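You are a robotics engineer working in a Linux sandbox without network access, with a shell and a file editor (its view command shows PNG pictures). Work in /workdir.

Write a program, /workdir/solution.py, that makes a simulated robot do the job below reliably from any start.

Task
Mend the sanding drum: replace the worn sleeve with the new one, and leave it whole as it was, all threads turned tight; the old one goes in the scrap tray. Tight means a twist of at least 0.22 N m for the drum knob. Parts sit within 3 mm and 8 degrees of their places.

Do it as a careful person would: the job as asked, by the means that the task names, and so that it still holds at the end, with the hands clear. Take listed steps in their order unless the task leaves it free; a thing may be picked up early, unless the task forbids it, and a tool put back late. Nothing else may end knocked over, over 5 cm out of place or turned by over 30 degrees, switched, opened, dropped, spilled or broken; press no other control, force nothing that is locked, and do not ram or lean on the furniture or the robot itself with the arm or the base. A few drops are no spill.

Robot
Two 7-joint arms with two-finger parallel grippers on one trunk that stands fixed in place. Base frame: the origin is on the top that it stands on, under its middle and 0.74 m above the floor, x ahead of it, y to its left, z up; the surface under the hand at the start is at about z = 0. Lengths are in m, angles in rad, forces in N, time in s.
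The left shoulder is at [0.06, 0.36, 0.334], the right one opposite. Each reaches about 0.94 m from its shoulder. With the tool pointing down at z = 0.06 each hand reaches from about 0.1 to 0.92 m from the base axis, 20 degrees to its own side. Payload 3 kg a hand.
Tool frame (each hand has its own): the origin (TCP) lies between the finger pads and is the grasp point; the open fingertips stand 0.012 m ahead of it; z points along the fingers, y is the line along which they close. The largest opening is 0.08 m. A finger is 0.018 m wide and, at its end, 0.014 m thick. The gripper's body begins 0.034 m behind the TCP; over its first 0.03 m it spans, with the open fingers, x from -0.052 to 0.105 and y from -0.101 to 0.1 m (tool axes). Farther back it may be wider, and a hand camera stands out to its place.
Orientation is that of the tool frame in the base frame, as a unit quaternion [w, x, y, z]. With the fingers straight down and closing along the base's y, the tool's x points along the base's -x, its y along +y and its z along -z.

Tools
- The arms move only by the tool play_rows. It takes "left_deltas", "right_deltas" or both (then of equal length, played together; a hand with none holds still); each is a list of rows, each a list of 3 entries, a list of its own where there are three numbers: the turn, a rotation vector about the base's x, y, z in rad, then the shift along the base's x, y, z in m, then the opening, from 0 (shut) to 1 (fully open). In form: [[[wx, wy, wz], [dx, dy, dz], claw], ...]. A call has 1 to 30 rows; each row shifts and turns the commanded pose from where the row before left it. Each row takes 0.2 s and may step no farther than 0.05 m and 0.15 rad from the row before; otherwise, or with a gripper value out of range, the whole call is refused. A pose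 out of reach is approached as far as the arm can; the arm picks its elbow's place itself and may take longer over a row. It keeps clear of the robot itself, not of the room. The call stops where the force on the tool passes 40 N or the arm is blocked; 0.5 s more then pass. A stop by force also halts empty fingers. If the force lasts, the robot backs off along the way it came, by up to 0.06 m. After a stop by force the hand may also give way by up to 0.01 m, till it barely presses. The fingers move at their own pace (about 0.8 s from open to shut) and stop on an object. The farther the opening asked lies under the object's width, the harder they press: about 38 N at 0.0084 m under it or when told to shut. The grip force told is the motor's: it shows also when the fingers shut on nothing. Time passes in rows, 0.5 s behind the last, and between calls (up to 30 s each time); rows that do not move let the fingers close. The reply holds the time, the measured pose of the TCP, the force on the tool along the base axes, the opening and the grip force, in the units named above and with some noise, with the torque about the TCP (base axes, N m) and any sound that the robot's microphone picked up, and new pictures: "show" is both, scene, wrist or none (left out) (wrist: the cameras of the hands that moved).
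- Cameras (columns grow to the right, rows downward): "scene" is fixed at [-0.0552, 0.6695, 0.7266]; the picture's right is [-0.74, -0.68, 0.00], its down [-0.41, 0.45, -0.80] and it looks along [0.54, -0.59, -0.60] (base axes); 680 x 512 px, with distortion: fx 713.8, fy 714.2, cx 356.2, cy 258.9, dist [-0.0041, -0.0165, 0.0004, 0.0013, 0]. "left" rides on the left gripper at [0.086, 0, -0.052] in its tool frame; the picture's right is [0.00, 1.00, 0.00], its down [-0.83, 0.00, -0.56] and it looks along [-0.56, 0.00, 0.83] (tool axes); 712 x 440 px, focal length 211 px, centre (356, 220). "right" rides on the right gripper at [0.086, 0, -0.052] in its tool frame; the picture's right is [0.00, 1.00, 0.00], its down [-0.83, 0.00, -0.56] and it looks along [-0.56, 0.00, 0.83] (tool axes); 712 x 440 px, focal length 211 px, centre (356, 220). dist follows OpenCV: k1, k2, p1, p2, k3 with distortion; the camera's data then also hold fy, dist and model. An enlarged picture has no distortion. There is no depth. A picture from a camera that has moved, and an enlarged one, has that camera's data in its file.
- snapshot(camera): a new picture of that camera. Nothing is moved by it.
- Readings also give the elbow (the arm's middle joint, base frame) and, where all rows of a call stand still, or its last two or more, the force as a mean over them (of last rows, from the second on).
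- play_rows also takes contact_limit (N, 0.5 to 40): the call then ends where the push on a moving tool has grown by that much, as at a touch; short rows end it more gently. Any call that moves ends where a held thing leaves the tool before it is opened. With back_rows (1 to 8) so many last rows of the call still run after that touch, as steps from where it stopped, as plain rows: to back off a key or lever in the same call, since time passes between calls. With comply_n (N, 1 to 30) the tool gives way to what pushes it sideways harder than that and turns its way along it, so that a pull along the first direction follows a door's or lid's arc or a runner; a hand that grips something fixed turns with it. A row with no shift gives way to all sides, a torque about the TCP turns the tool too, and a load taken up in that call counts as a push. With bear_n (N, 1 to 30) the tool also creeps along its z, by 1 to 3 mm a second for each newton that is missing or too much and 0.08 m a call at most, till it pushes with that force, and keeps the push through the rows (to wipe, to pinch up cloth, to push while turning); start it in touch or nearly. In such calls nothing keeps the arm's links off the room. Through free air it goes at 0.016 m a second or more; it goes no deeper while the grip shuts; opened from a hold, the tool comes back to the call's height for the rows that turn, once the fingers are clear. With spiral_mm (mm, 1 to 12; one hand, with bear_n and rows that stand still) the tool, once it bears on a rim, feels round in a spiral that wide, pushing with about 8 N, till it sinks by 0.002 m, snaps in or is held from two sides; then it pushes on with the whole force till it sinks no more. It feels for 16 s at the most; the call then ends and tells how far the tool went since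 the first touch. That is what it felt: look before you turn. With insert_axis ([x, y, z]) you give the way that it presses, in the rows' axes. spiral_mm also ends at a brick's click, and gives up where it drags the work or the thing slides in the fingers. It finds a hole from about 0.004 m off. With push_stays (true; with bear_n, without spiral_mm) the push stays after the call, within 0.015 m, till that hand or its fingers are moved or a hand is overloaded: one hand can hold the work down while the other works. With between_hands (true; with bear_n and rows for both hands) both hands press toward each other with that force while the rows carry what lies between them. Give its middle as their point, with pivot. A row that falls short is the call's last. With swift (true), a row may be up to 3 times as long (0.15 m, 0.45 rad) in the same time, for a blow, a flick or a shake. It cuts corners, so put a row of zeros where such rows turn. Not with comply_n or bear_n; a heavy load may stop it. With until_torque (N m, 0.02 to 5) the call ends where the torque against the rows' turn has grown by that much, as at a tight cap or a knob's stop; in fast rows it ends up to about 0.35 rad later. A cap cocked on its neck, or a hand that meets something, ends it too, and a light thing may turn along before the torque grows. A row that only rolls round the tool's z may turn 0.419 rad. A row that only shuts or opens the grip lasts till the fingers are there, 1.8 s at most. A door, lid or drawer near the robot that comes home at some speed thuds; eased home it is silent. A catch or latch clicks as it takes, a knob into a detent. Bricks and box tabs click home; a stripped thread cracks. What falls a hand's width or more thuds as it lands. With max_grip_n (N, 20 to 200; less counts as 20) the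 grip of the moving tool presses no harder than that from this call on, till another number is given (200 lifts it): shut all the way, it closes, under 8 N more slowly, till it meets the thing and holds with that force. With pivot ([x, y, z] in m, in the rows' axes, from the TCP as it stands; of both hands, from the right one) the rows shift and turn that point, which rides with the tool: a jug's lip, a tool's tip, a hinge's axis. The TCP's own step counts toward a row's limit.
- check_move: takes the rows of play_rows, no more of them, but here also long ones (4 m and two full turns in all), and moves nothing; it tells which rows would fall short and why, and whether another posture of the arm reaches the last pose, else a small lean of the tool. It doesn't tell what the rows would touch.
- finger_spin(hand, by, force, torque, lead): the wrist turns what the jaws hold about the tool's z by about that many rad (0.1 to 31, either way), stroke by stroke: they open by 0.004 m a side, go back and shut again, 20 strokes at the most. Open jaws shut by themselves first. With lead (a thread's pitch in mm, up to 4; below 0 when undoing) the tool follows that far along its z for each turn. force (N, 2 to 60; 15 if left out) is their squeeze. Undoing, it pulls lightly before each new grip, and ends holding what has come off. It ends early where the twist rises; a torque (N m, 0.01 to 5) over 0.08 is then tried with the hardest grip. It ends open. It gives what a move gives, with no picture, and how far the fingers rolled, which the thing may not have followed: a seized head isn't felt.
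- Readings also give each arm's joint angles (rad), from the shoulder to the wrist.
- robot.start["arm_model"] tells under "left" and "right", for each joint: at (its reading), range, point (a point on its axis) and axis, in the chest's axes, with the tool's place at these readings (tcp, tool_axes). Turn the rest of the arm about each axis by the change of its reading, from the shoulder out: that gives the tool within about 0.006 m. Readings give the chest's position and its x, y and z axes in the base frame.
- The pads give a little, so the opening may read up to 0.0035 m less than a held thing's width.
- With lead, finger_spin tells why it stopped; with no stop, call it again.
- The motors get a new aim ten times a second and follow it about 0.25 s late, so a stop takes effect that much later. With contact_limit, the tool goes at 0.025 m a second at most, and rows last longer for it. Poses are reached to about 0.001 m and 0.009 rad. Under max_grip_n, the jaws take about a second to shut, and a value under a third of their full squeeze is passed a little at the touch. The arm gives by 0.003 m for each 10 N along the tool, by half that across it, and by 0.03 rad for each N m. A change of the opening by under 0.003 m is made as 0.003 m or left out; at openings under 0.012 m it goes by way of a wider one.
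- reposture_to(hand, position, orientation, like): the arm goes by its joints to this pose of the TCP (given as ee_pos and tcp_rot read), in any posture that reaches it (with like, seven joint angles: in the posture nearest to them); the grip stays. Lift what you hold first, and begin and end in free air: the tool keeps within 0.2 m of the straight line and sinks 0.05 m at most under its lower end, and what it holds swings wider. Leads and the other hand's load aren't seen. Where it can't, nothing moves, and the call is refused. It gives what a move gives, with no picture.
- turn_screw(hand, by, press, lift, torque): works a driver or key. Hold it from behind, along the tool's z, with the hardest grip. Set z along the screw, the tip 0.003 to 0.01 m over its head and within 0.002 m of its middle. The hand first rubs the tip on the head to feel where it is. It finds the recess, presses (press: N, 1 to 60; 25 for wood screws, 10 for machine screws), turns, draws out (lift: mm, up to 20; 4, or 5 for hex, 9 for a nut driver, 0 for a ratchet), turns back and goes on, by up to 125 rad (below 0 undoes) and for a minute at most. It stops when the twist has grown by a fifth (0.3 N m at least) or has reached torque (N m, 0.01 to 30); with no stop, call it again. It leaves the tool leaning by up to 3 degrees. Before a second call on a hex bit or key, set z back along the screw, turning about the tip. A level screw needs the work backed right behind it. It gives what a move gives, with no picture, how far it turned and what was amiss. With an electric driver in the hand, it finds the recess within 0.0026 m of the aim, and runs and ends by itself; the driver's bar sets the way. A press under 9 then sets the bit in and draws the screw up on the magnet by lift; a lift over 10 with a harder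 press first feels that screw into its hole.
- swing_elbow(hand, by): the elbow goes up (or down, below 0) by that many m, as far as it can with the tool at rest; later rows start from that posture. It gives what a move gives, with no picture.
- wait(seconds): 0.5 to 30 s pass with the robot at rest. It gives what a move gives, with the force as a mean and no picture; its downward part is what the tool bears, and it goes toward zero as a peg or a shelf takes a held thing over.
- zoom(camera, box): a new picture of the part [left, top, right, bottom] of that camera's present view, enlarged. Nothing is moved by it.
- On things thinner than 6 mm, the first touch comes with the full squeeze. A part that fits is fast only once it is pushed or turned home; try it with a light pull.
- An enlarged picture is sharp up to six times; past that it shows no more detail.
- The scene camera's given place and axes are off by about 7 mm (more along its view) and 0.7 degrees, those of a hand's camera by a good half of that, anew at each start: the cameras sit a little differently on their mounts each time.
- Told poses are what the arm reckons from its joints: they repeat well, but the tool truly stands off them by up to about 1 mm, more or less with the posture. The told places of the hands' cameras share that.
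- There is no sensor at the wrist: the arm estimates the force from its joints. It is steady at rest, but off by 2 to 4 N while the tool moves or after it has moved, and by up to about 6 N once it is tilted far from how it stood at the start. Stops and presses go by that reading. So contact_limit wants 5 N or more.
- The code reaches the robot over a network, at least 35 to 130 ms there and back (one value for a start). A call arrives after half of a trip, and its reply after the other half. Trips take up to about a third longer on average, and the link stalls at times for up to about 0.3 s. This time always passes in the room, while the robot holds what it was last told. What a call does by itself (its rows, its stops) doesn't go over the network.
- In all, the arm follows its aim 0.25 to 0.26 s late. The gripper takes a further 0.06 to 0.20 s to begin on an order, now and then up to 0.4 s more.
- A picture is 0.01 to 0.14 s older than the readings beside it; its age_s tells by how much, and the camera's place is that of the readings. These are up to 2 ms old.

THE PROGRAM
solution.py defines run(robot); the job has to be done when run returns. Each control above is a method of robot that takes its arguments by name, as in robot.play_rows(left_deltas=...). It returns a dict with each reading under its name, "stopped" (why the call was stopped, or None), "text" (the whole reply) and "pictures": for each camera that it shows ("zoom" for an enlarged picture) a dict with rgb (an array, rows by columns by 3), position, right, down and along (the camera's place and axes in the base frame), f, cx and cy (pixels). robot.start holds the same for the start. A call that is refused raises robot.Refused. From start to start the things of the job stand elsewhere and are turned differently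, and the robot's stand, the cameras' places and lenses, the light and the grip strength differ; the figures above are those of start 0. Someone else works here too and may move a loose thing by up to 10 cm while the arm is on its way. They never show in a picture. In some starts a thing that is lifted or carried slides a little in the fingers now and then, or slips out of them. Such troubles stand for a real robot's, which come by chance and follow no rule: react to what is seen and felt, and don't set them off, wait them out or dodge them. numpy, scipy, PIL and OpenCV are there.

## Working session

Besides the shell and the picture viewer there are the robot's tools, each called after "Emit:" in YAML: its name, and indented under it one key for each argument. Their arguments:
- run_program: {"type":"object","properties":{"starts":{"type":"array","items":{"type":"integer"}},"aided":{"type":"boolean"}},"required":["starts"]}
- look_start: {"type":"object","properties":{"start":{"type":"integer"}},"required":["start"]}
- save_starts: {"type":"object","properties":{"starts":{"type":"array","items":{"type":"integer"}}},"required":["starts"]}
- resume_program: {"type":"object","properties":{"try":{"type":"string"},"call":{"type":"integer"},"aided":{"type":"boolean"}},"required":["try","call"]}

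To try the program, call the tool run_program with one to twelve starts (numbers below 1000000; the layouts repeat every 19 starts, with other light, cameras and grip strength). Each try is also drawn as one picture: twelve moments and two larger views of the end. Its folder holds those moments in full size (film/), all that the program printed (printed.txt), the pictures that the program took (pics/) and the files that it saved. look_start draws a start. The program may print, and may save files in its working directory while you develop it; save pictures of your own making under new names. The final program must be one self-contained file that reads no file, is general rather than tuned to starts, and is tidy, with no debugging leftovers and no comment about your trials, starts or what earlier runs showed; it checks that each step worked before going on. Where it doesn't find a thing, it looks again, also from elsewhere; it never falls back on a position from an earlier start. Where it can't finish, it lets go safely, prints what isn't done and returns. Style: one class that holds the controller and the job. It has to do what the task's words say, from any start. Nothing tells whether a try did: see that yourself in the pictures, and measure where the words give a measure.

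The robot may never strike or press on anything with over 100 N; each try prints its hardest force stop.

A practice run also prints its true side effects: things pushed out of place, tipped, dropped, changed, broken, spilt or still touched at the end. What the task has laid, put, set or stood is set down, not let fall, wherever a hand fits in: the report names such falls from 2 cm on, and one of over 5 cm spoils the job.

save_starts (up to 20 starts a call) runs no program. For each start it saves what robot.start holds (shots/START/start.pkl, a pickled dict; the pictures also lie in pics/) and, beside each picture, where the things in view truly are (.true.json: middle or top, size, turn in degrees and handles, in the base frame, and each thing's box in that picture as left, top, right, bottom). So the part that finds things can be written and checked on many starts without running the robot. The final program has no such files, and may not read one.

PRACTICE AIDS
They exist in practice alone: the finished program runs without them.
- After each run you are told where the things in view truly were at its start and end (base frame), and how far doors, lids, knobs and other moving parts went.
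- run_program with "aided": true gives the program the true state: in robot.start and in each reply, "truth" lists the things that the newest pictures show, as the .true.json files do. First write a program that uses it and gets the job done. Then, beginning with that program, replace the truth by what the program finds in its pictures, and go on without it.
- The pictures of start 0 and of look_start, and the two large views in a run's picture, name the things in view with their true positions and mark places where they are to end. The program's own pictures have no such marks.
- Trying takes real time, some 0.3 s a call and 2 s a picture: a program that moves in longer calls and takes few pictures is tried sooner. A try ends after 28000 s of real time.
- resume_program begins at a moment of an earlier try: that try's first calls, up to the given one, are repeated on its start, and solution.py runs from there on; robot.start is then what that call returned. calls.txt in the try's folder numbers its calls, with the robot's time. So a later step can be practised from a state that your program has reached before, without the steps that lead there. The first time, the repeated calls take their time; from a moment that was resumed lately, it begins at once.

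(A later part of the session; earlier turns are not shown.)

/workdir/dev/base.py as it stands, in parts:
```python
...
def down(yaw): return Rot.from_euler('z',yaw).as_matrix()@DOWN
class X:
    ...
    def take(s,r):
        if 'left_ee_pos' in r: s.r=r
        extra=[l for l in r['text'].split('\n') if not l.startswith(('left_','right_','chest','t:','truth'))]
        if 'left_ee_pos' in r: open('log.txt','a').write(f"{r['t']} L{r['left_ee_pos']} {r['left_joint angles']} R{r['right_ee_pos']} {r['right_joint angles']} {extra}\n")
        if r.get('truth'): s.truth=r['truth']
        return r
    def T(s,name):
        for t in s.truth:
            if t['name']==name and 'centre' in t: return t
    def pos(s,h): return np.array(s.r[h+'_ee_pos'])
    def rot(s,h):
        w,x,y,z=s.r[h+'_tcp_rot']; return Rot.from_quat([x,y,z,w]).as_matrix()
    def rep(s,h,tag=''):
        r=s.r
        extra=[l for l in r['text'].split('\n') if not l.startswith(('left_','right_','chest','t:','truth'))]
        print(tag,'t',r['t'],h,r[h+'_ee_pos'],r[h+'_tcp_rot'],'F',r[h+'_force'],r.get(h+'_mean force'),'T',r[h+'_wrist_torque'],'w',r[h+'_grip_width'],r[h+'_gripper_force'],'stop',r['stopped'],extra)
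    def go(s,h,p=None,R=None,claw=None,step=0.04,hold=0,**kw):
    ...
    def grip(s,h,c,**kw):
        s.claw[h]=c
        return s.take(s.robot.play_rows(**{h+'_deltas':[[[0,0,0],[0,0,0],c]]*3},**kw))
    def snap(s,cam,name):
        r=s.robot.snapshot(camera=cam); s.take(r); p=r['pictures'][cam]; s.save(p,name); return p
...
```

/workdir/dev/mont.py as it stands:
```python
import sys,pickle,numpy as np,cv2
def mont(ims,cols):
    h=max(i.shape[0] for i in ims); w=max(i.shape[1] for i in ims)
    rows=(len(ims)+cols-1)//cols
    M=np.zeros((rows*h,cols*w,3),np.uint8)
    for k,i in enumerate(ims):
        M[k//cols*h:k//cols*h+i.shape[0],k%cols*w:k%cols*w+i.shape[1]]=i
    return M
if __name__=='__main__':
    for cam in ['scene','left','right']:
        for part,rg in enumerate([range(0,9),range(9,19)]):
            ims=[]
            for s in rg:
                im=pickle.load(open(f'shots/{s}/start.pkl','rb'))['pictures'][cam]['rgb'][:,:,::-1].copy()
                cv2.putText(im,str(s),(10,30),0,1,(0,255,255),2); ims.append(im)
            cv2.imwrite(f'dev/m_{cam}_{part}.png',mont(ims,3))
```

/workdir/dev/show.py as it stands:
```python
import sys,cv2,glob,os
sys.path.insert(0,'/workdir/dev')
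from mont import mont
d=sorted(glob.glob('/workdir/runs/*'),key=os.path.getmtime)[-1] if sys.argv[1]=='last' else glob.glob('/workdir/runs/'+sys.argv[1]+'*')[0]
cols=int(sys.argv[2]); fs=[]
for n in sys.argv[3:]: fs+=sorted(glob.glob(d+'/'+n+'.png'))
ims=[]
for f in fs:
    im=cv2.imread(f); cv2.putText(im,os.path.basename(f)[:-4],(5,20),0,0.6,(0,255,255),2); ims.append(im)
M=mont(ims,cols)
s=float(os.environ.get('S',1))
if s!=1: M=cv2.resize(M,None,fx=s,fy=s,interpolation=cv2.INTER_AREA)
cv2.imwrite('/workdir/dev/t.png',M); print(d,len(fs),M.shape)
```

Emit:
resume_program:
  try: "006_start0"
  call: 59
  aided: true

```text
start 0: the program ran to its end; ended at 284 s after 31 calls; force stops 0; side effects: drum sleeve is still touched; picture: runs/007_start0/film.png
truly, at the start (base frame, m): sanding drum middle [0.337, 0.106, 0.075], turned -105.0 degrees; new sleeve middle [0.43, 0.374, 0.047], turned -113.0 degrees; clamp disc middle [0.337, 0.106, 0.132], turned -105.0 degrees; drum knob middle [0.337, 0.106, 0.154], turned -105.0 degrees; worn sleeve middle [0.337, 0.106, 0.09], turned -105.0 degrees; scrap tray top [0.329, -0.14, 0.004], turned 90.0 degrees; spares board middle [0.343, 0.373, 0.012], turned -116.0 degrees; leaflet middle [0.571, -0.002, 0.133], turned -98.0 degrees; scrap tray middle [0.329, -0.14, 0.018], turned -90.0 degrees
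truly, at the end (base frame, m): sanding drum middle [0.335, 0.105, 0.075], turned -104.0 degrees; new sleeve middle [0.335, 0.105, 0.113], turned -114.0 degrees; clamp disc middle [0.209, -0.151, 0.004], turned -105.0 degrees; drum knob middle [0.211, -0.049, 0.019], turned 89.0 degrees; worn sleeve middle [0.329, -0.14, 0.042], turned -104.0 degrees; scrap tray top [0.329, -0.14, 0.004], turned 90.0 degrees; leaflet middle [0.571, -0.002, 0.133], turned -98.0 degrees; scrap tray middle [0.329, -0.14, 0.018], turned -90.0 degrees; spares board middle [0.343, 0.373, 0.012], turned -116.0 degrees
643 0.0 stop None ["right joints allow a turn about the tool's z of: [1.222, -4.712]"]
shut t 268.4 left [0.4301, 0.3733, 0.0763] [0.002, 0.149, 0.989, 0.003] F [-1.4, 0.3, 1.3] [-1.16, 0.41, 1.35] T [-0.04, -0.26, -0.03] w 0.0416 18.9 stop None ["left joints allow a turn about the tool's z of: [4.189, -3.316]"]
over t 274.6 left [0.335, 0.1045, 0.2001] [0.0, 0.149, 0.989, 0.0] F [0.8, 1.7, 1.4] None T [-0.08, 0.08, 0.1] w 0.0416 18.6 stop None ["left joints allow a turn about the tool's z of: [4.189, -2.443]"]
{'name': 'new sleeve', 'centre': [0.335, 0.104, 0.171], 'size': [0.043, 0.043, 0.076], 'yaw': -113.0, 'tilt': 0, 'foot_top_z': [0.133, 0.209]}
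in t 276.4 left [0.3353, 0.105, 0.1907] [0.002, 0.149, 0.989, 0.001] F [2.6, 1.0, 4.0] None T [0.06, 0.04, -0.05] w 0.0416 18.8 stop None ["left joints allow a turn about the tool's z of: [4.189, -2.443]"]
in t 277.8 left [0.3352, 0.105, 0.1799] [0.0, 0.148, 0.989, -0.001] F [1.6, 2.7, 2.1] None T [0.1, -0.2, -0.09] w 0.0416 19.0 stop None ["left joints allow a turn about the tool's z of: [4.189, -2.443]"]
in t 279.2 left [0.3353, 0.105, 0.1696] [-0.001, 0.149, 0.989, -0.002] F [0.6, 1.7, 2.2] None T [0.0, -0.27, 0.06] w 0.0416 18.2 stop None ["left joints allow a turn about the tool's z of: [4.189, -2.443]"]
in t 280.8 left [0.3347, 0.1049, 0.1606] [0.0, 0.151, 0.989, 0.003] F [3.1, 2.7, 5.0] None T [0.01, -0.02, 0.04] w 0.0414 18.3 stop None ["left joints allow a turn about the tool's z of: [4.189, -2.443]"]
in t 282.2 left [0.3351, 0.1052, 0.1495] [-0.004, 0.148, 0.989, 0.0] F [-0.4, 1.0, 2.9] None T [-0.02, -0.17, 0.01] w 0.0416 18.7 stop None ["left joints allow a turn about the tool's z of: [4.014, -2.443]"]
in t 284.0 left [0.3348, 0.1052, 0.1418] [0.003, 0.15, 0.989, -0.001] F [0.4, 1.6, 0.9] None T [-0.12, -0.01, 0.04] w 0.0416 18.4 stop stopped in row 4 (left hand): the force on the tool changed by as much as was asked; the commanded pose now lies on the row's line, as far along as the tool got ["left joints allow a turn about the tool's z of: [4.014, -1.745]", "stopped in row 4 (left hand): the force on the tool changed by as much as was asked; the commanded pose now lies on the row's line, as far along as the tool got"]
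{'name': 'new sleeve', 'centre': [0.335, 0.105, 0.113], 'size': [0.043, 0.043, 0.076], 'yaw': -114.0, 'tilt': 1, 'foot_top_z': [0.075, 0.151]} {'name': 'sanding drum', 'centre': [0.335, 0.105, 0.075], 'size': [0.17, 0.11, 0.15], 'yaw': -104.0, 'tilt': 0, 'foot_top_z': [0.0, 0.15]}
```

```bash
cd /workdir; cut -c1-200 runs/007_start0/printed.txt; cut -c1-400 runs/007_start0/log.txt | head -14; S=0.75 python3 dev/show.py last 3 'e?'
```

```text
out t 249.8 right [0.3348, 0.1054, 0.2493] [-0.001, -0.245, 0.969, -0.001] F [-0.6, -0.3, -1.3] None T [-0.05, -0.01, -0.03] w 0.0423 18.4 stop None ["right joints allow a turn about the tool's z of: 
tray t 255.9 right [0.3298, -0.1412, 0.0748] [-0.001, -0.246, 0.969, -0.001] F [-0.4, 1.2, 1.9] None T [-0.31, 0.13, 0.11] w 0.0423 19.1 stop stopped in row 7 (right hand): the force on the tool chang
away t 260.8 right [0.3494, -0.3003, 0.2996] [0.0, -0.002, 1.0, 0.002] F [-0.5, 1.0, -2.1] None T [-0.03, 0.05, 0.04] w 0.0643 0.0 stop None ["right joints allow a turn about the tool's z of: [1.222, 
shut t 268.4 left [0.4301, 0.3733, 0.0763] [0.002, 0.149, 0.989, 0.003] F [-1.4, 0.3, 1.3] [-1.16, 0.41, 1.35] T [-0.04, -0.26, -0.03] w 0.0416 18.9 stop None ["left joints allow a turn about the tool
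over t 274.6 left [0.335, 0.1045, 0.2001] [0.0, 0.149, 0.989, 0.0] F [0.8, 1.7, 1.4] None T [-0.08, 0.08, 0.1] w 0.0416 18.6 stop None ["left joints allow a turn about the tool's z of: [4.189, -2.443]
{'name': 'new sleeve', 'centre': [0.335, 0.104, 0.171], 'size': [0.043, 0.043, 0.076], 'yaw': -113.0, 'tilt': 0, 'foot_top_z': [0.133, 0.209]}
in t 276.4 left [0.3353, 0.105, 0.1907] [0.002, 0.149, 0.989, 0.001] F [2.6, 1.0, 4.0] None T [0.06, 0.04, -0.05] w 0.0416 18.8 stop None ["left joints allow a turn about the tool's z of: [4.189, -2.4
in t 277.8 left [0.3352, 0.105, 0.1799] [0.0, 0.148, 0.989, -0.001] F [1.6, 2.7, 2.1] None T [0.1, -0.2, -0.09] w 0.0416 19.0 stop None ["left joints allow a turn about the tool's z of: [4.189, -2.443
in t 279.2 left [0.3353, 0.105, 0.1696] [-0.001, 0.149, 0.989, -0.002] F [0.6, 1.7, 2.2] None T [0.0, -0.27, 0.06] w 0.0416 18.2 stop None ["left joints allow a turn about the tool's z of: [4.189, -2.
in t 280.8 left [0.3347, 0.1049, 0.1606] [0.0, 0.151, 0.989, 0.003] F [3.1, 2.7, 5.0] None T [0.01, -0.02, 0.04] w 0.0414 18.3 stop None ["left joints allow a turn about the tool's z of: [4.189, -2.44
in t 282.2 left [0.3351, 0.1052, 0.1495] [-0.004, 0.148, 0.989, 0.0] F [-0.4, 1.0, 2.9] None T [-0.02, -0.17, 0.01] w 0.0416 18.7 stop None ["left joints allow a turn about the tool's z of: [4.014, -2
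in t 284.0 left [0.3348, 0.1052, 0.1418] [0.003, 0.15, 0.989, -0.001] F [0.4, 1.6, 0.9] None T [-0.12, -0.01, 0.04] w 0.0416 18.4 stop stopped in row 4 (left hand): the force on the tool changed by as
{'name': 'new sleeve', 'centre': [0.335, 0.105, 0.113], 'size': [0.043, 0.043, 0.076], 'yaw': -114.0, 'tilt': 1, 'foot_top_z': [0.075, 0.151]} {'name': 'sanding drum', 'centre': [0.335, 0.105, 0.075],
249.8 L[0.2999, 0.4191, 0.3503] [-0.15, -1.054, -0.077, 2.847, -0.068, 1.349, -0.173] R[0.3348, 0.1054, 0.2493] [-0.717, -0.812, 1.58, 2.131, 0.895, 1.194, -0.065] ["right joints allow a turn about the tool's z of: [0.698, -4.014]"]
252.3 L[0.3, 0.4191, 0.3503] [-0.15, -1.054, -0.077, 2.847, -0.068, 1.349, -0.173] R[0.3287, -0.1403, 0.2491] [-0.335, -0.923, 1.033, 2.742, 0.84, 1.164, -0.459] ["right joints allow a turn about the tool's z of: [2.269, -4.712]"]
253.8 L[0.3, 0.4191, 0.3504] [-0.15, -1.056, -0.075, 2.847, -0.068, 1.349, -0.173] R[0.3296, -0.1393, 0.0902] [-0.773, -0.592, 1.728, 2.773, 1.19, 0.634, -0.623] ["right joints allow a turn about the tool's z of: [2.793, -3.665]"]
255.9 L[0.3, 0.4191, 0.3503] [-0.15, -1.054, -0.077, 2.847, -0.068, 1.349, -0.173] R[0.3298, -0.1412, 0.0748] [-0.867, -0.592, 1.836, 2.759, 1.253, 0.602, -0.67] ["right joints allow a turn about the tool's z of: [2.793, -3.491]", "stopped in row 7 (right hand): the force on the tool changed by as much as was asked; the commanded pose now lies on the row's line, as far along as the tool got"]
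257.6 L[0.3, 0.4191, 0.3503] [-0.15, -1.054, -0.077, 2.847, -0.068, 1.349, -0.173] R[0.3294, -0.1407, 0.0748] [-0.867, -0.592, 1.836, 2.759, 1.253, 0.602, -0.668] ["right joints allow a turn about the tool's z of: [2.793, -3.491]"]
259.2 L[0.2999, 0.4191, 0.3503] [-0.15, -1.054, -0.077, 2.847, -0.068, 1.349, -0.173] R[0.3285, -0.1402, 0.2499] [-0.316, -0.906, 1.018, 2.745, 0.822, 1.148, -0.443] ["right joints allow a turn about the tool's z of: [2.443, -4.712]"]
260.8 L[0.2999, 0.4191, 0.3503] [-0.15, -1.056, -0.077, 2.847, -0.068, 1.349, -0.173] R[0.3494, -0.3003, 0.2996] [-0.564, -1.037, 0.716, 2.817, 0.63, 1.293, -0.349] ["right joints allow a turn about the tool's z of: [1.222, -4.712]"]
262.6 L[0.4304, 0.3743, 0.2496] [0.023, -0.428, -0.063, 2.74, -0.035, 0.829, -0.309] R[0.3496, -0.3001, 0.2997] [-0.564, -1.038, 0.719, 2.817, 0.63, 1.292, -0.347] ["left joints allow a turn about the tool's z of: [4.014, -3.142]"]
264.6 L[0.4291, 0.3742, 0.0761] [0.035, 0.106, -0.066, 2.81, 0.031, 0.229, -0.36] R[0.3496, -0.3, 0.2997] [-0.564, -1.038, 0.719, 2.817, 0.63, 1.292, -0.347] ["left joints allow a turn about the tool's z of: [4.189, -3.142]"]
265.4 L[0.4301, 0.3734, 0.0764] [0.045, 0.108, -0.075, 2.812, 0.009, 0.216, -0.335] R[0.3496, -0.2999, 0.2997] [-0.564, -1.037, 0.719, 2.817, 0.63, 1.293, -0.347] ["left joints allow a turn about the tool's z of: [4.189, -3.316]"]
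268.4 L[0.4301, 0.3733, 0.0763] [0.044, 0.108, -0.073, 2.812, 0.01, 0.215, -0.339] R[0.3496, -0.3, 0.2997] [-0.564, -1.038, 0.719, 2.817, 0.63, 1.292, -0.347] ["left joints allow a turn about the tool's z of: [4.189, -3.316]"]
270.2 L[0.4294, 0.374, 0.2393] [0.033, -0.41, -0.077, 2.758, -0.044, 0.794, -0.304] R[0.3496, -0.2999, 0.2997] [-0.564, -1.037, 0.719, 2.817, 0.63, 1.293, -0.347] ["left joints allow a turn about the tool's z of: [4.014, -3.142]"]
272.6 L[0.3353, 0.1051, 0.2404] [0.387, -0.419, 0.377, 2.737, 0.209, 0.808, 0.281] R[0.3496, -0.3, 0.2997] [-0.564, -1.038, 0.719, 2.817, 0.63, 1.292, -0.347] ["left joints allow a turn about the tool's z of: [4.887, -2.443]"]
273.8 L[0.3358, 0.1053, 0.1999] [0.374, -0.316, 0.403, 2.775, 0.199, 0.668, 0.304] R[0.3496, -0.3, 0.2997] [-0.564, -1.038, 0.719, 2.817, 0.628, 1.292, -0.347] ["left joints allow a turn about the tool's z of: [4.189, -2.443]"]
/workdir/runs/007_start0 9 (1154, 1602, 3)
```

View /workdir/dev/t.png

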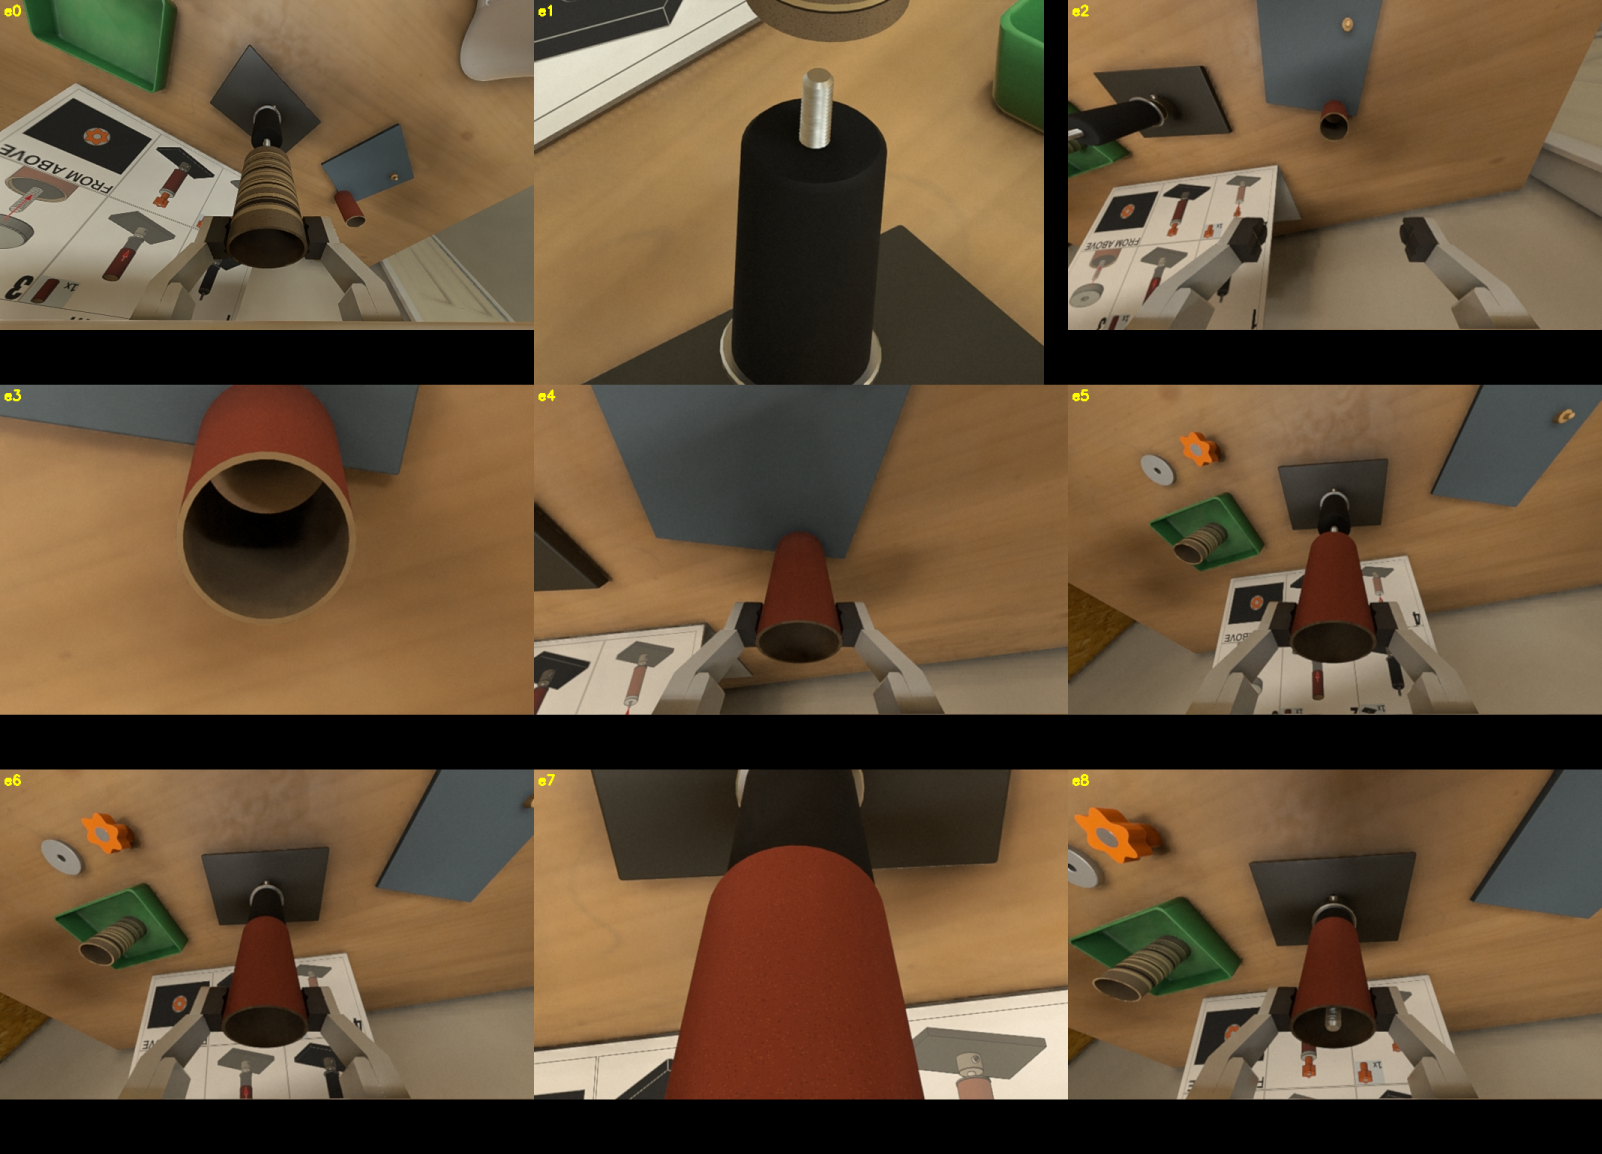

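```bash
cd /workdir; cat > dev/e5.py <<'E'
def run(robot):
    x=X(robot); h='left'; x.claw[h]=0; R=down(-0.3); d=np.array([0.335,0.105])
    for i in range(3):
        r=x.go(h,[d[0],d[1],0.112],R,step=0.003,contact_limit=10); x.rep(h,'in'); print(x.T('new sleeve'))
        if x.pos(h)[2]<0.121: break
    x.grip(h,0.8); x.snap(h,'f0'); print(x.T('new sleeve'),x.T('sanding drum'))
    x.go(h,[d[0],d[1],0.2]); x.snap(h,'f1'); x.go(h,[0.33,0.4,0.35],down(0))
    h='right'; R=down(0.5); c=np.array([0.209,-0.151])
    r=x.take(robot.reposture_to(hand=h,position=[0.25,-0.12,0.27],orientation=list(np.roll(Rot.from_matrix(R).as_quat(),1)),like=[0.9,-0.5,0,2.6,0,1.0,0.4])); x.rep(h,'repost'); print(r[h+'_joint angles'])
    x.go(h,[c[0],c[1],0.2],R); x.go(h,[c[0],c[1],0.03],R); x.go(h,[c[0],c[1],0.0135],R);x.go(h,[c[0],c[1],0.0135],R); x.grip(h,0,max_grip_n=20); x.rep(h,'shut')
    x.go(h,[c[0],c[1],0.2],R); x.go(h,[d[0],d[1],0.19],R); x.go(h,[d[0],d[1],0.168],R);x.go(h,[d[0],d[1],0.168],R); x.snap(h,'f2'); print(x.T('clamp disc'))
    r=x.go(h,[d[0],d[1],0.135],R,step=0.002,contact_limit=7); x.rep(h,'in'); x.snap(h,'f3');print(x.T('clamp disc'))
    x.grip(h,0.8); x.go(h,[d[0],d[1],0.2]); x.snap(h,'f4');print(x.T('clamp disc'),x.T('sanding drum'))
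    k=np.array([0.211,-0.049])
    x.go(h,[k[0],k[1],0.2],R); x.go(h,[k[0],k[1],0.03],R);x.go(h,[k[0],k[1],0.03],R); x.grip(h,0,max_grip_n=40); x.rep(h,'shut')
    x.go(h,[k[0],k[1],0.21],R); x.go(h,[d[0],d[1],0.21],R); x.go(h,[d[0],d[1],0.186],R);x.go(h,[d[0],d[1],0.186],R); x.snap(h,'f5'); print(x.T('drum knob'))
    r=x.go(h,[d[0],d[1],0.165],R,step=0.002,contact_limit=7); x.rep(h,'in'); x.snap(h,'f6');print(x.T('drum knob'))
    for i in range(6):
        r=x.take(robot.finger_spin(hand=h,by=15.0,force=15,lead=1.25,torque=0.3)); x.rep(h,'spin'); x.snap(h,'g%d'%i); print(x.T('drum knob'),x.T('sanding drum'))
        if r['stopped']: break
E
cat dev/base.py dev/e5.py > solution.py; tail -2 runs/007_start0/calls.txt
```

```text
89 284.0 s play_rows
90 284.1 s snapshot
```

Emit:
resume_program:
  try: "007_start0"
  call: 90
  aided: true

```text
start 0: the program ran to its end; ended at 498 s after 39 calls; force stops 0; side effects: none; picture: runs/008_start0/film.png
truly, at the start (base frame, m): sanding drum middle [0.337, 0.106, 0.075], turned -105.0 degrees; new sleeve middle [0.43, 0.374, 0.047], turned -113.0 degrees; clamp disc middle [0.337, 0.106, 0.132], turned -105.0 degrees; drum knob middle [0.337, 0.106, 0.154], turned -105.0 degrees; worn sleeve middle [0.337, 0.106, 0.09], turned -105.0 degrees; scrap tray top [0.329, -0.14, 0.004], turned 90.0 degrees; spares board middle [0.343, 0.373, 0.012], turned -116.0 degrees; leaflet middle [0.571, -0.002, 0.133], turned -98.0 degrees; scrap tray middle [0.329, -0.14, 0.018], turned -90.0 degrees
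truly, at the end (base frame, m): sanding drum middle [0.335, 0.105, 0.075], turned -109.0 degrees; new sleeve middle [0.334, 0.105, 0.09], turned -119.0 degrees; clamp disc middle [0.131, -0.107, 0.004], turned -107.0 degrees; drum knob middle [0.335, 0.105, 0.154], turned 83.0 degrees; worn sleeve middle [0.329, -0.14, 0.042], turned -104.0 degrees; scrap tray top [0.329, -0.14, 0.004], turned 90.0 degrees; leaflet middle [0.571, -0.002, 0.133], turned -98.0 degrees; scrap tray middle [0.329, -0.14, 0.018], turned -90.0 degrees; spares board middle [0.343, 0.373, 0.012], turned -116.0 degrees
.8] [0.16, -0.08, 0.83] T [-0.07, -0.03, 0.05] w 0.0362 38.2 stop None ["right joints allow a turn about the tool's z of: [2.443, -3.316]"]
{'name': 'drum knob', 'centre': [0.335, 0.105, 0.174], 'size': [0.039, 0.037, 0.037], 'yaw': 89.0, 'tilt': 0, 'foot_top_z': [0.156, 0.193]}
in t 328.2 right [0.335, 0.1048, 0.1734] [-0.001, -0.247, 0.969, 0.0] F [0.7, 0.4, -1.0] None T [-0.13, 0.1, 0.07] w 0.0362 38.4 stop stopped in row 8 (right hand): the force on the tool changed by as much as was asked; the commanded pose now lies on the row's line, as far along as the tool got ["right joints allow a turn about the tool's z of: [1.047, -4.014]", "stopped in row 8 (right hand): the force on the tool changed by as much as was asked; the commanded pose now lies on the row's line, as far along as the tool got"]
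{'name': 'drum knob', 'centre': [0.335, 0.105, 0.162], 'size': [0.039, 0.037, 0.037], 'yaw': 89.0, 'tilt': 0, 'foot_top_z': [0.143, 0.18]}
spin t 391.0 right [0.3349, 0.1038, 0.1709] [-0.008, -0.565, 0.825, -0.001] F [1.1, 0.1, -0.3] [1.03, -0.03, -0.34] T [0.08, 0.05, 0.05] w 0.0554 0.1 stop None ['fingers rolled: 14.992', 'strokes: 6']
{'name': 'drum knob', 'centre': [0.335, 0.105, 0.159], 'size': [0.039, 0.037, 0.037], 'yaw': -51.0, 'tilt': 0, 'foot_top_z': [0.14, 0.177]} {'name': 'sanding drum', 'centre': [0.335, 0.105, 0.075], 'size': [0.17, 0.11, 0.15], 'yaw': -104.0, 'tilt': 0, 'foot_top_z': [0.0, 0.15]}
spin t 456.3 right [0.3343, 0.1042, 0.1676] [0.013, 0.813, -0.581, -0.003] F [1.0, -0.8, -1.1] [0.78, -1.04, -1.02] T [0.14, 0.13, -0.1] w 0.0554 0.1 stop None ['fingers rolled: 14.992', 'strokes: 6']
{'name': 'drum knob', 'centre': [0.335, 0.104, 0.156], 'size': [0.039, 0.037, 0.037], 'yaw': 169.0, 'tilt': 0, 'foot_top_z': [0.137, 0.174]} {'name': 'sanding drum', 'centre': [0.335, 0.104, 0.075], 'size': [0.17, 0.11, 0.15], 'yaw': -104.0, 'tilt': 0, 'foot_top_z': [0.0, 0.15]}
spin t 497.8 right [0.3345, 0.104, 0.1662] [-0.012, -0.643, 0.766, -0.002] F [-0.5, 0.8, -0.8] [-0.49, 0.69, -0.86] T [-0.09, -0.06, 0.0] w 0.0562 0.2 stop the twist at the wrist rose to the torque asked for ['fingers rolled: 7.54', 'strokes: 5', 'stopped: the twist at the wrist rose to the torque asked for']
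{'name': 'drum knob', 'centre': [0.335, 0.105, 0.154], 'size': [0.039, 0.037, 0.037], 'yaw': 83.0, 'tilt': 0, 'foot_top_z': [0.136, 0.173]} {'name': 'sanding drum', 'centre': [0.335, 0.105, 0.075], 'size': [0.17, 0.11, 0.15], 'yaw': -109.0, 'tilt': 0, 'foot_top_z': [0.0, 0.15]}
```

```bash
cd /workdir; sed 's/\[\?"[a-z]* joints allow[^"]*"//' runs/008_start0/printed.txt | cut -c1-420;  S=0.75 python3 dev/show.py last 4 'f?' 'g?'
```

```text
in t 286.6 left [0.3354, 0.1046, 0.1189] [0.001, 0.149, 0.989, 0.0] F [-0.4, 0.8, 2.3] None T [-0.21, -0.07, 0.03] w 0.0419 20.7 stop stopped in row 11 (left hand): the force on the tool changed by as much as was asked; the commanded pose now lies on the row's line, as far along as the tool got , "stopped in row 11 (left hand): the force on the tool changed by as much as was asked; the commanded pose now lies on the 
{'name': 'new sleeve', 'centre': [0.335, 0.105, 0.09], 'size': [0.043, 0.043, 0.076], 'yaw': -114.0, 'tilt': 0, 'foot_top_z': [0.052, 0.128]}
{'name': 'new sleeve', 'centre': [0.335, 0.105, 0.09], 'size': [0.043, 0.043, 0.076], 'yaw': -114.0, 'tilt': 0, 'foot_top_z': [0.052, 0.128]} {'name': 'sanding drum', 'centre': [0.335, 0.105, 0.075], 'size': [0.17, 0.11, 0.15], 'yaw': -104.0, 'tilt': 0, 'foot_top_z': [0.0, 0.15]}
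repost t 294.8 right [0.25, -0.1198, 0.2702] [0.0, -0.248, 0.969, 0.001] F [0.8, -0.7, -1.5] None T [0.09, -0.1, 0.0] w 0.0643 0.1 stop None []
[0.688, -0.731, 0.227, 2.887, 0.185, 0.981, 0.255]
shut t 303.8 right [0.2086, -0.1514, 0.0138] [0.001, -0.244, 0.97, 0.0] F [0.8, -0.3, -0.2] [0.74, -0.22, -0.18] T [0.01, 0.03, 0.12] w 0.0 0.0 stop None ]
{'name': 'clamp disc', 'centre': [0.131, -0.107, 0.004], 'size': [0.044, 0.044, 0.008], 'yaw': -107.0, 'tilt': 0, 'foot_top_z': [0.0, 0.008]}
in t 312.1 right [0.3353, 0.1055, 0.1616] [-0.001, -0.247, 0.969, -0.002] F [-0.3, 0.5, 0.4] None T [-0.19, -0.1, 0.08] w 0.0 0.1 stop stopped in row 6 (right hand): the force on the tool changed by as much as was asked; the commanded pose now lies on the row's line, as far along as the tool got , "stopped in row 6 (right hand): the force on the tool changed by as much as was asked; the commanded pose now lies on the
{'name': 'clamp disc', 'centre': [0.131, -0.107, 0.004], 'size': [0.044, 0.044, 0.008], 'yaw': -107.0, 'tilt': 0, 'foot_top_z': [0.0, 0.008]}
{'name': 'clamp disc', 'centre': [0.131, -0.107, 0.004], 'size': [0.044, 0.044, 0.008], 'yaw': -107.0, 'tilt': 0, 'foot_top_z': [0.0, 0.008]} {'name': 'sanding drum', 'centre': [0.335, 0.105, 0.075], 'size': [0.17, 0.11, 0.15], 'yaw': -104.0, 'tilt': 0, 'foot_top_z': [0.0, 0.15]}
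shut t 320.9 right [0.2111, -0.0492, 0.0301] [0.001, -0.247, 0.969, 0.001] F [0.1, -0.1, 0.8] [0.16, -0.08, 0.83] T [-0.07, -0.03, 0.05] w 0.0362 38.2 stop None ]
{'name': 'drum knob', 'centre': [0.335, 0.105, 0.174], 'size': [0.039, 0.037, 0.037], 'yaw': 89.0, 'tilt': 0, 'foot_top_z': [0.156, 0.193]}
in t 328.2 right [0.335, 0.1048, 0.1734] [-0.001, -0.247, 0.969, 0.0] F [0.7, 0.4, -1.0] None T [-0.13, 0.1, 0.07] w 0.0362 38.4 stop stopped in row 8 (right hand): the force on the tool changed by as much as was asked; the commanded pose now lies on the row's line, as far along as the tool got , "stopped in row 8 (right hand): the force on the tool changed by as much as was asked; the commanded pose now lies on the 
{'name': 'drum knob', 'centre': [0.335, 0.105, 0.162], 'size': [0.039, 0.037, 0.037], 'yaw': 89.0, 'tilt': 0, 'foot_top_z': [0.143, 0.18]}
spin t 391.0 right [0.3349, 0.1038, 0.1709] [-0.008, -0.565, 0.825, -0.001] F [1.1, 0.1, -0.3] [1.03, -0.03, -0.34] T [0.08, 0.05, 0.05] w 0.0554 0.1 stop None ['fingers rolled: 14.992', 'strokes: 6']
{'name': 'drum knob', 'centre': [0.335, 0.105, 0.159], 'size': [0.039, 0.037, 0.037], 'yaw': -51.0, 'tilt': 0, 'foot_top_z': [0.14, 0.177]} {'name': 'sanding drum', 'centre': [0.335, 0.105, 0.075], 'size': [0.17, 0.11, 0.15], 'yaw': -104.0, 'tilt': 0, 'foot_top_z': [0.0, 0.15]}
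spin t 456.3 right [0.3343, 0.1042, 0.1676] [0.013, 0.813, -0.581, -0.003] F [1.0, -0.8, -1.1] [0.78, -1.04, -1.02] T [0.14, 0.13, -0.1] w 0.0554 0.1 stop None ['fingers rolled: 14.992', 'strokes: 6']
{'name': 'drum knob', 'centre': [0.335, 0.104, 0.156], 'size': [0.039, 0.037, 0.037], 'yaw': 169.0, 'tilt': 0, 'foot_top_z': [0.137, 0.174]} {'name': 'sanding drum', 'centre': [0.335, 0.104, 0.075], 'size': [0.17, 0.11, 0.15], 'yaw': -104.0, 'tilt': 0, 'foot_top_z': [0.0, 0.15]}
spin t 497.8 right [0.3345, 0.104, 0.1662] [-0.012, -0.643, 0.766, -0.002] F [-0.5, 0.8, -0.8] [-0.49, 0.69, -0.86] T [-0.09, -0.06, 0.0] w 0.0562 0.2 stop the twist at the wrist rose to the torque asked for ['fingers rolled: 7.54', 'strokes: 5', 'stopped: the twist at the wrist rose to the torque asked for']
{'name': 'drum knob', 'centre': [0.335, 0.105, 0.154], 'size': [0.039, 0.037, 0.037], 'yaw': 83.0, 'tilt': 0, 'foot_top_z': [0.136, 0.173]} {'name': 'sanding drum', 'centre': [0.335, 0.105, 0.075], 'size': [0.17, 0.11, 0.15], 'yaw': -109.0, 'tilt': 0, 'foot_top_z': [0.0, 0.15]}
/workdir/runs/008_start0 10 (990, 2136, 3)
```

View /workdir/dev/t.png

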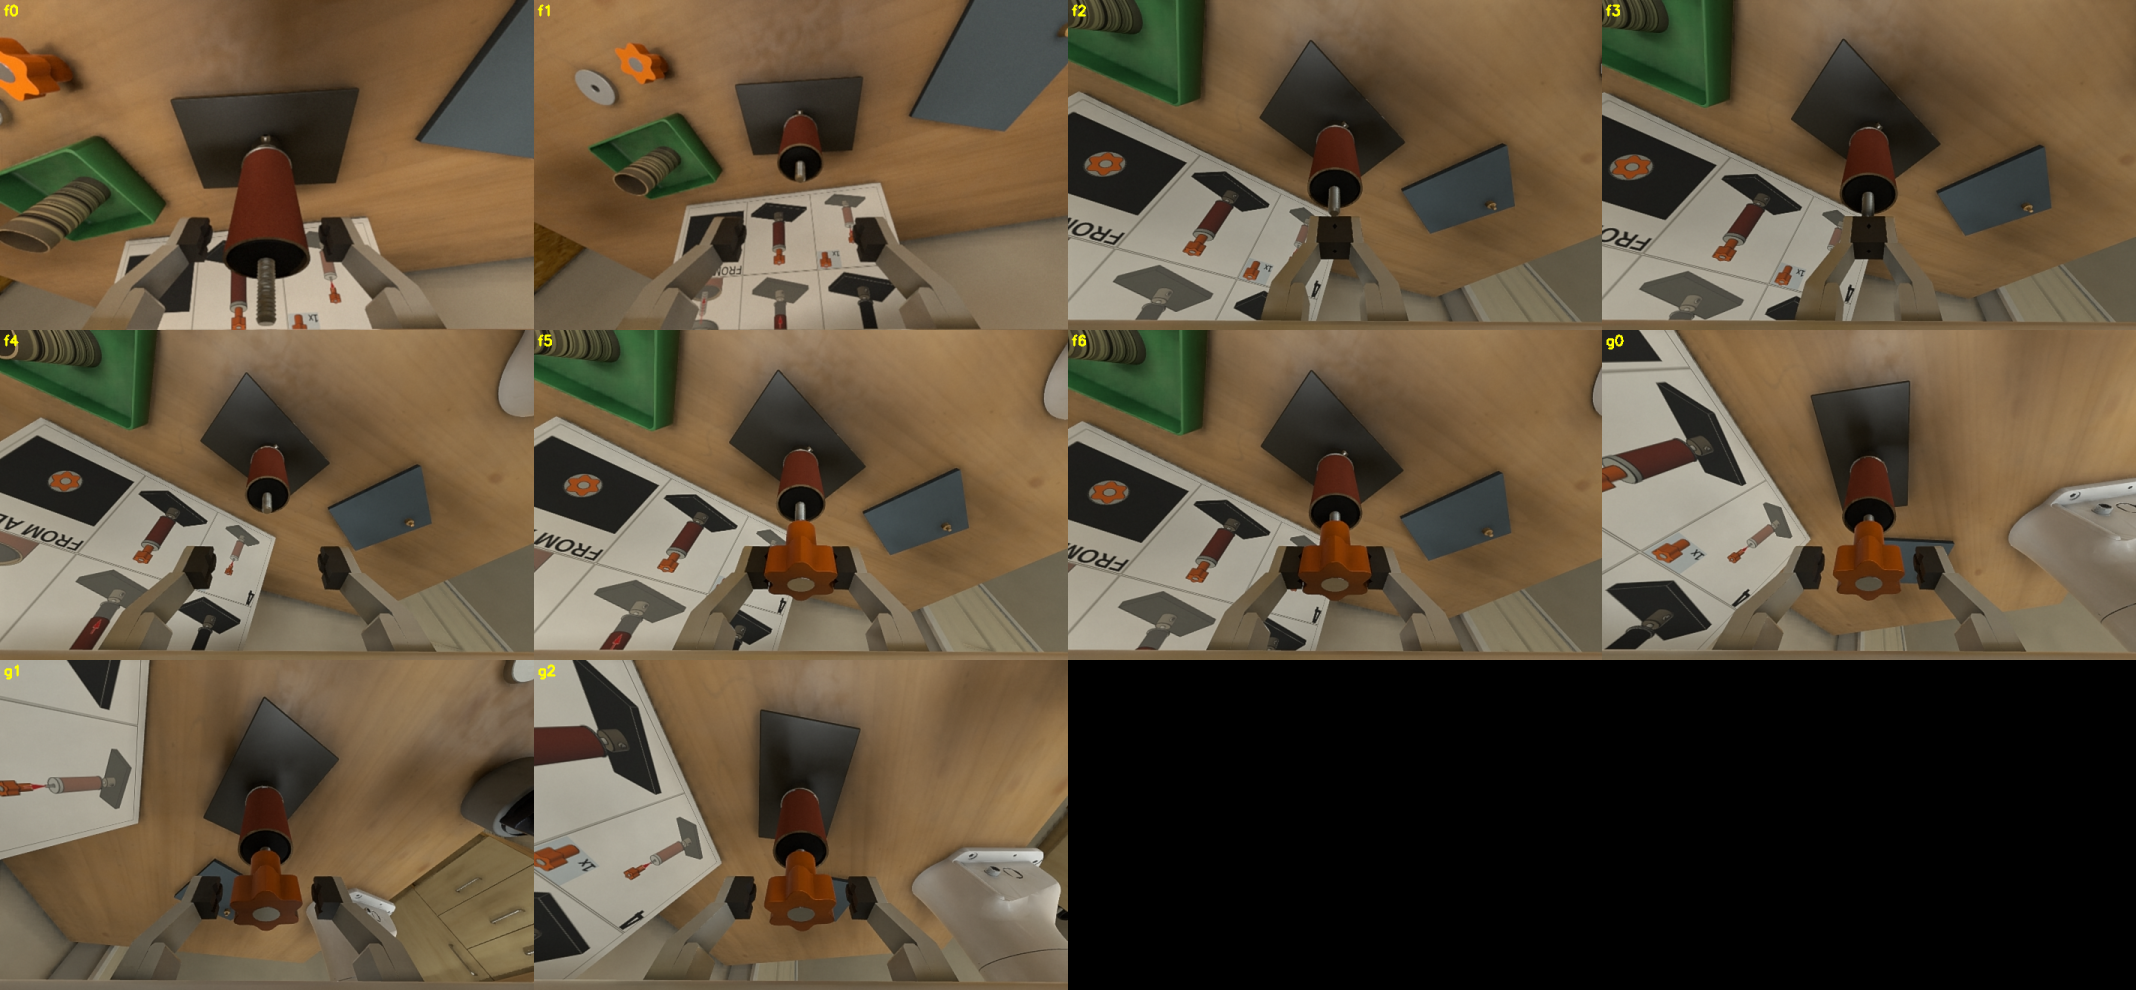

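```bash
cd /workdir; cat > dev/e6.py <<'E'
def run(robot):
    x=X(robot); h='right'; x.claw[h]=0.7
    def turn(a,n=1,hold=3,**kw):
        r=x.take(robot.play_rows(right_deltas=[[[0,0,a],[0,0,0],x.claw[h]]]*n+[[[0,0,0],[0,0,0],x.claw[h]]]*hold,**kw))
        R=x.rot(h); print('yaw %.3f'%np.arctan2(-R[0,1],R[1,1]),'q7',r[h+'_joint angles'][6],'T',r[h+'_wrist_torque'],'F',r.get(h+'_mean force'),'w',r[h+'_grip_width'],r[h+'_gripper_force'],r['stopped'])
    print('free')
    for i in range(3): turn(0.02)
    for i in range(3): turn(-0.02)
    x.grip(h,0,max_grip_n=200); x.rep(h,'shut')
    for i in range(14): turn(-0.01)
    x.snap(h,'h0'); print(x.T('drum knob'),x.T('sanding drum'))
    turn(-0.02,5,0,until_torque=0.5)
    x.snap(h,'h0'); print(x.T('drum knob'),x.T('sanding drum'))
    x.grip(h,0.7); x.rep(h,'open')
    for i in range(3): turn(-0.02)
E
cat dev/base.py dev/e6.py > solution.py; tail -2 runs/008_start0/calls.txt
```

```text
128 497.8 s finger_spin
129 497.9 s snapshot
```

Emit:
resume_program:
  try: "008_start0"
  call: 129
  aided: true

```text
start 0: the program ran to its end; ended at 535 s after 28 calls; force stops 0; side effects: none; picture: runs/009_start0/film.png
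truly, at the start (base frame, m): sanding drum middle [0.337, 0.106, 0.075], turned -105.0 degrees; new sleeve middle [0.43, 0.374, 0.047], turned -113.0 degrees; clamp disc middle [0.337, 0.106, 0.132], turned -105.0 degrees; drum knob middle [0.337, 0.106, 0.154], turned -105.0 degrees; worn sleeve middle [0.337, 0.106, 0.09], turned -105.0 degrees; scrap tray top [0.329, -0.14, 0.004], turned 90.0 degrees; spares board middle [0.343, 0.373, 0.012], turned -116.0 degrees; leaflet middle [0.571, -0.002, 0.133], turned -98.0 degrees; scrap tray middle [0.329, -0.14, 0.018], turned -90.0 degrees
truly, at the end (base frame, m): sanding drum middle [0.333, 0.104, 0.075], turned -121.0 degrees; new sleeve middle [0.333, 0.104, 0.09], turned -131.0 degrees; clamp disc middle [0.131, -0.107, 0.004], turned -107.0 degrees; drum knob middle [0.333, 0.104, 0.154], turned 71.0 degrees; worn sleeve middle [0.329, -0.14, 0.042], turned -104.0 degrees; scrap tray top [0.329, -0.14, 0.004], turned 90.0 degrees; leaflet middle [0.571, -0.002, 0.133], turned -98.0 degrees; scrap tray middle [0.329, -0.14, 0.018], turned -90.0 degrees; spares board middle [0.343, 0.373, 0.012], turned -116.0 degrees
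ut t 507.4 right [0.3337, 0.1034, 0.1673] [-0.01, -0.667, 0.745, -0.004] F [1.7, -0.4, -0.9] [1.28, -0.42, -0.8] T [0.04, 0.07, -0.06] w 0.0362 38.4 stop None ["right joints allow a turn about the tool's z of: [1.92, -3.142]"]
yaw 1.458 q7 -0.923 T [0.01, 0.13, 0.13] F [1.96, -0.12, -0.83] w 0.0362 38.0 None
yaw 1.449 q7 -0.915 T [0.03, 0.01, 0.25] F [1.14, -0.75, -0.5] w 0.0362 38.2 None
yaw 1.439 q7 -0.908 T [0.06, 0.01, 0.24] F [1.82, -1.0, -1.22] w 0.0362 38.3 None
yaw 1.433 q7 -0.902 T [0.07, 0.07, 0.28] F [2.38, -1.02, -1.03] w 0.0362 37.6 None
yaw 1.429 q7 -0.899 T [0.11, 0.07, 0.44] F [1.25, -0.77, -1.21] w 0.0362 38.1 None
yaw 1.418 q7 -0.888 T [-0.05, -0.02, 0.43] F [1.73, -0.31, -1.22] w 0.0362 37.9 None
yaw 1.405 q7 -0.874 T [0.12, -0.01, 0.32] F [-0.74, -0.8, -0.54] w 0.0362 38.3 None
yaw 1.398 q7 -0.869 T [0.02, -0.2, 0.42] F [0.23, -1.2, -0.02] w 0.0362 38.0 None
yaw 1.387 q7 -0.86 T [0.04, -0.28, 0.45] F [-1.03, -0.58, -1.57] w 0.0362 37.9 None
yaw 1.375 q7 -0.85 T [-0.06, -0.15, 0.43] F [0.41, -0.39, -1.72] w 0.0362 38.3 None
yaw 1.361 q7 -0.838 T [-0.14, 0.05, 0.44] F [1.7, 0.74, -0.99] w 0.0362 38.0 None
yaw 1.360 q7 -0.836 T [-0.16, 0.02, 0.49] F [2.02, 0.59, -1.24] w 0.0362 37.9 None
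yaw 1.348 q7 -0.827 T [-0.08, -0.22, 0.4] F [-0.15, 0.31, -0.58] w 0.0362 38.1 None
yaw 1.335 q7 -0.815 T [0.06, -0.17, 0.42] F [-0.8, -0.9, -0.12] w 0.0362 37.7 None
{'name': 'drum knob', 'centre': [0.333, 0.104, 0.154], 'size': [0.039, 0.037, 0.037], 'yaw': 77.0, 'tilt': 0, 'foot_top_z': [0.136, 0.173]} {'name': 'sanding drum', 'centre': [0.333, 0.104, 0.075], 'size': [0.17, 0.11, 0.15], 'yaw': -115.0, 'tilt': 0, 'foot_top_z': [0.0, 0.15]}
yaw 1.230 q7 -0.723 T [0.1, -0.13, 0.33] F None w 0.0362 38.1 None
{'name': 'drum knob', 'centre': [0.333, 0.104, 0.154], 'size': [0.039, 0.037, 0.037], 'yaw': 71.0, 'tilt': 0, 'foot_top_z': [0.136, 0.173]} {'name': 'sanding drum', 'centre': [0.333, 0.104, 0.075], 'size': [0.17, 0.11, 0.15], 'yaw': -121.0, 'tilt': 0, 'foot_top_z': [0.0, 0.15]}
open t 531.0 right [0.3333, 0.1033, 0.1674] [-0.009, -0.573, 0.819, -0.002] F [-1.0, -1.5, -0.9] [-1.04, -1.07, -1.31] T [0.2, -0.19, -0.18] w 0.0562 0.0 stop None ["right joints allow a turn about the tool's z of: [1.745, -3.316]"]
yaw 1.201 q7 -0.698 T [0.13, -0.04, -0.18] F [0.05, -1.0, -1.01] w 0.0562 0.0 None
yaw 1.184 q7 -0.682 T [0.17, -0.21, -0.18] F [-0.96, -0.74, -1.35] w 0.0562 0.0 None
yaw 1.160 q7 -0.661 T [0.24, -0.1, -0.17] F [-0.06, -1.2, -1.01] w 0.0562 0.1 None
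```

```bash
cd /workdir; sed 's/\[\?"[a-z]* joints allow[^"]*"//' runs/009_start0/printed.txt | cut -c1-330
```

```text
free
yaw 1.479 q7 -0.939 T [-0.02, -0.06, -0.03] F [-0.15, 0.21, -0.91] w 0.0563 0.0 None
yaw 1.496 q7 -0.953 T [0.07, -0.03, 0.06] F [0.34, -0.8, -1.61] w 0.0563 0.1 None
yaw 1.520 q7 -0.974 T [0.02, 0.06, 0.05] F [1.57, -0.93, -1.53] w 0.0563 0.0 None
yaw 1.501 q7 -0.958 T [-0.11, 0.0, 0.04] F [0.32, 0.24, -0.75] w 0.0563 0.0 None
yaw 1.480 q7 -0.939 T [-0.03, 0.07, -0.01] F [0.89, -0.16, -2.14] w 0.0563 0.1 None
yaw 1.463 q7 -0.923 T [0.04, 0.04, -0.05] F [0.71, -0.58, -0.55] w 0.0563 0.1 None
shut t 507.4 right [0.3337, 0.1034, 0.1673] [-0.01, -0.667, 0.745, -0.004] F [1.7, -0.4, -0.9] [1.28, -0.42, -0.8] T [0.04, 0.07, -0.06] w 0.0362 38.4 stop None ]
yaw 1.458 q7 -0.923 T [0.01, 0.13, 0.13] F [1.96, -0.12, -0.83] w 0.0362 38.0 None
yaw 1.449 q7 -0.915 T [0.03, 0.01, 0.25] F [1.14, -0.75, -0.5] w 0.0362 38.2 None
yaw 1.439 q7 -0.908 T [0.06, 0.01, 0.24] F [1.82, -1.0, -1.22] w 0.0362 38.3 None
yaw 1.433 q7 -0.902 T [0.07, 0.07, 0.28] F [2.38, -1.02, -1.03] w 0.0362 37.6 None
yaw 1.429 q7 -0.899 T [0.11, 0.07, 0.44] F [1.25, -0.77, -1.21] w 0.0362 38.1 None
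yaw 1.418 q7 -0.888 T [-0.05, -0.02, 0.43] F [1.73, -0.31, -1.22] w 0.0362 37.9 None
yaw 1.405 q7 -0.874 T [0.12, -0.01, 0.32] F [-0.74, -0.8, -0.54] w 0.0362 38.3 None
yaw 1.398 q7 -0.869 T [0.02, -0.2, 0.42] F [0.23, -1.2, -0.02] w 0.0362 38.0 None
yaw 1.387 q7 -0.86 T [0.04, -0.28, 0.45] F [-1.03, -0.58, -1.57] w 0.0362 37.9 None
yaw 1.375 q7 -0.85 T [-0.06, -0.15, 0.43] F [0.41, -0.39, -1.72] w 0.0362 38.3 None
yaw 1.361 q7 -0.838 T [-0.14, 0.05, 0.44] F [1.7, 0.74, -0.99] w 0.0362 38.0 None
yaw 1.360 q7 -0.836 T [-0.16, 0.02, 0.49] F [2.02, 0.59, -1.24] w 0.0362 37.9 None
yaw 1.348 q7 -0.827 T [-0.08, -0.22, 0.4] F [-0.15, 0.31, -0.58] w 0.0362 38.1 None
yaw 1.335 q7 -0.815 T [0.06, -0.17, 0.42] F [-0.8, -0.9, -0.12] w 0.0362 37.7 None
{'name': 'drum knob', 'centre': [0.333, 0.104, 0.154], 'size': [0.039, 0.037, 0.037], 'yaw': 77.0, 'tilt': 0, 'foot_top_z': [0.136, 0.173]} {'name': 'sanding drum', 'centre': [0.333, 0.104, 0.075], 'size': [0.17, 0.11, 0.15], 'yaw': -115.0, 'tilt': 0, 'foot_top_z': [0.0, 0.15]}
yaw 1.230 q7 -0.723 T [0.1, -0.13, 0.33] F None w 0.0362 38.1 None
{'name': 'drum knob', 'centre': [0.333, 0.104, 0.154], 'size': [0.039, 0.037, 0.037], 'yaw': 71.0, 'tilt': 0, 'foot_top_z': [0.136, 0.173]} {'name': 'sanding drum', 'centre': [0.333, 0.104, 0.075], 'size': [0.17, 0.11, 0.15], 'yaw': -121.0, 'tilt': 0, 'foot_top_z': [0.0, 0.15]}
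open t 531.0 right [0.3333, 0.1033, 0.1674] [-0.009, -0.573, 0.819, -0.002] F [-1.0, -1.5, -0.9] [-1.04, -1.07, -1.31] T [0.2, -0.19, -0.18] w 0.0562 0.0 stop None ]
yaw 1.201 q7 -0.698 T [0.13, -0.04, -0.18] F [0.05, -1.0, -1.01] w 0.0562 0.0 None
yaw 1.184 q7 -0.682 T [0.17, -0.21, -0.18] F [-0.96, -0.74, -1.35] w 0.0562 0.0 None
yaw 1.160 q7 -0.661 T [0.24, -0.1, -0.17] F [-0.06, -1.2, -1.01] w 0.0562 0.1 None
```

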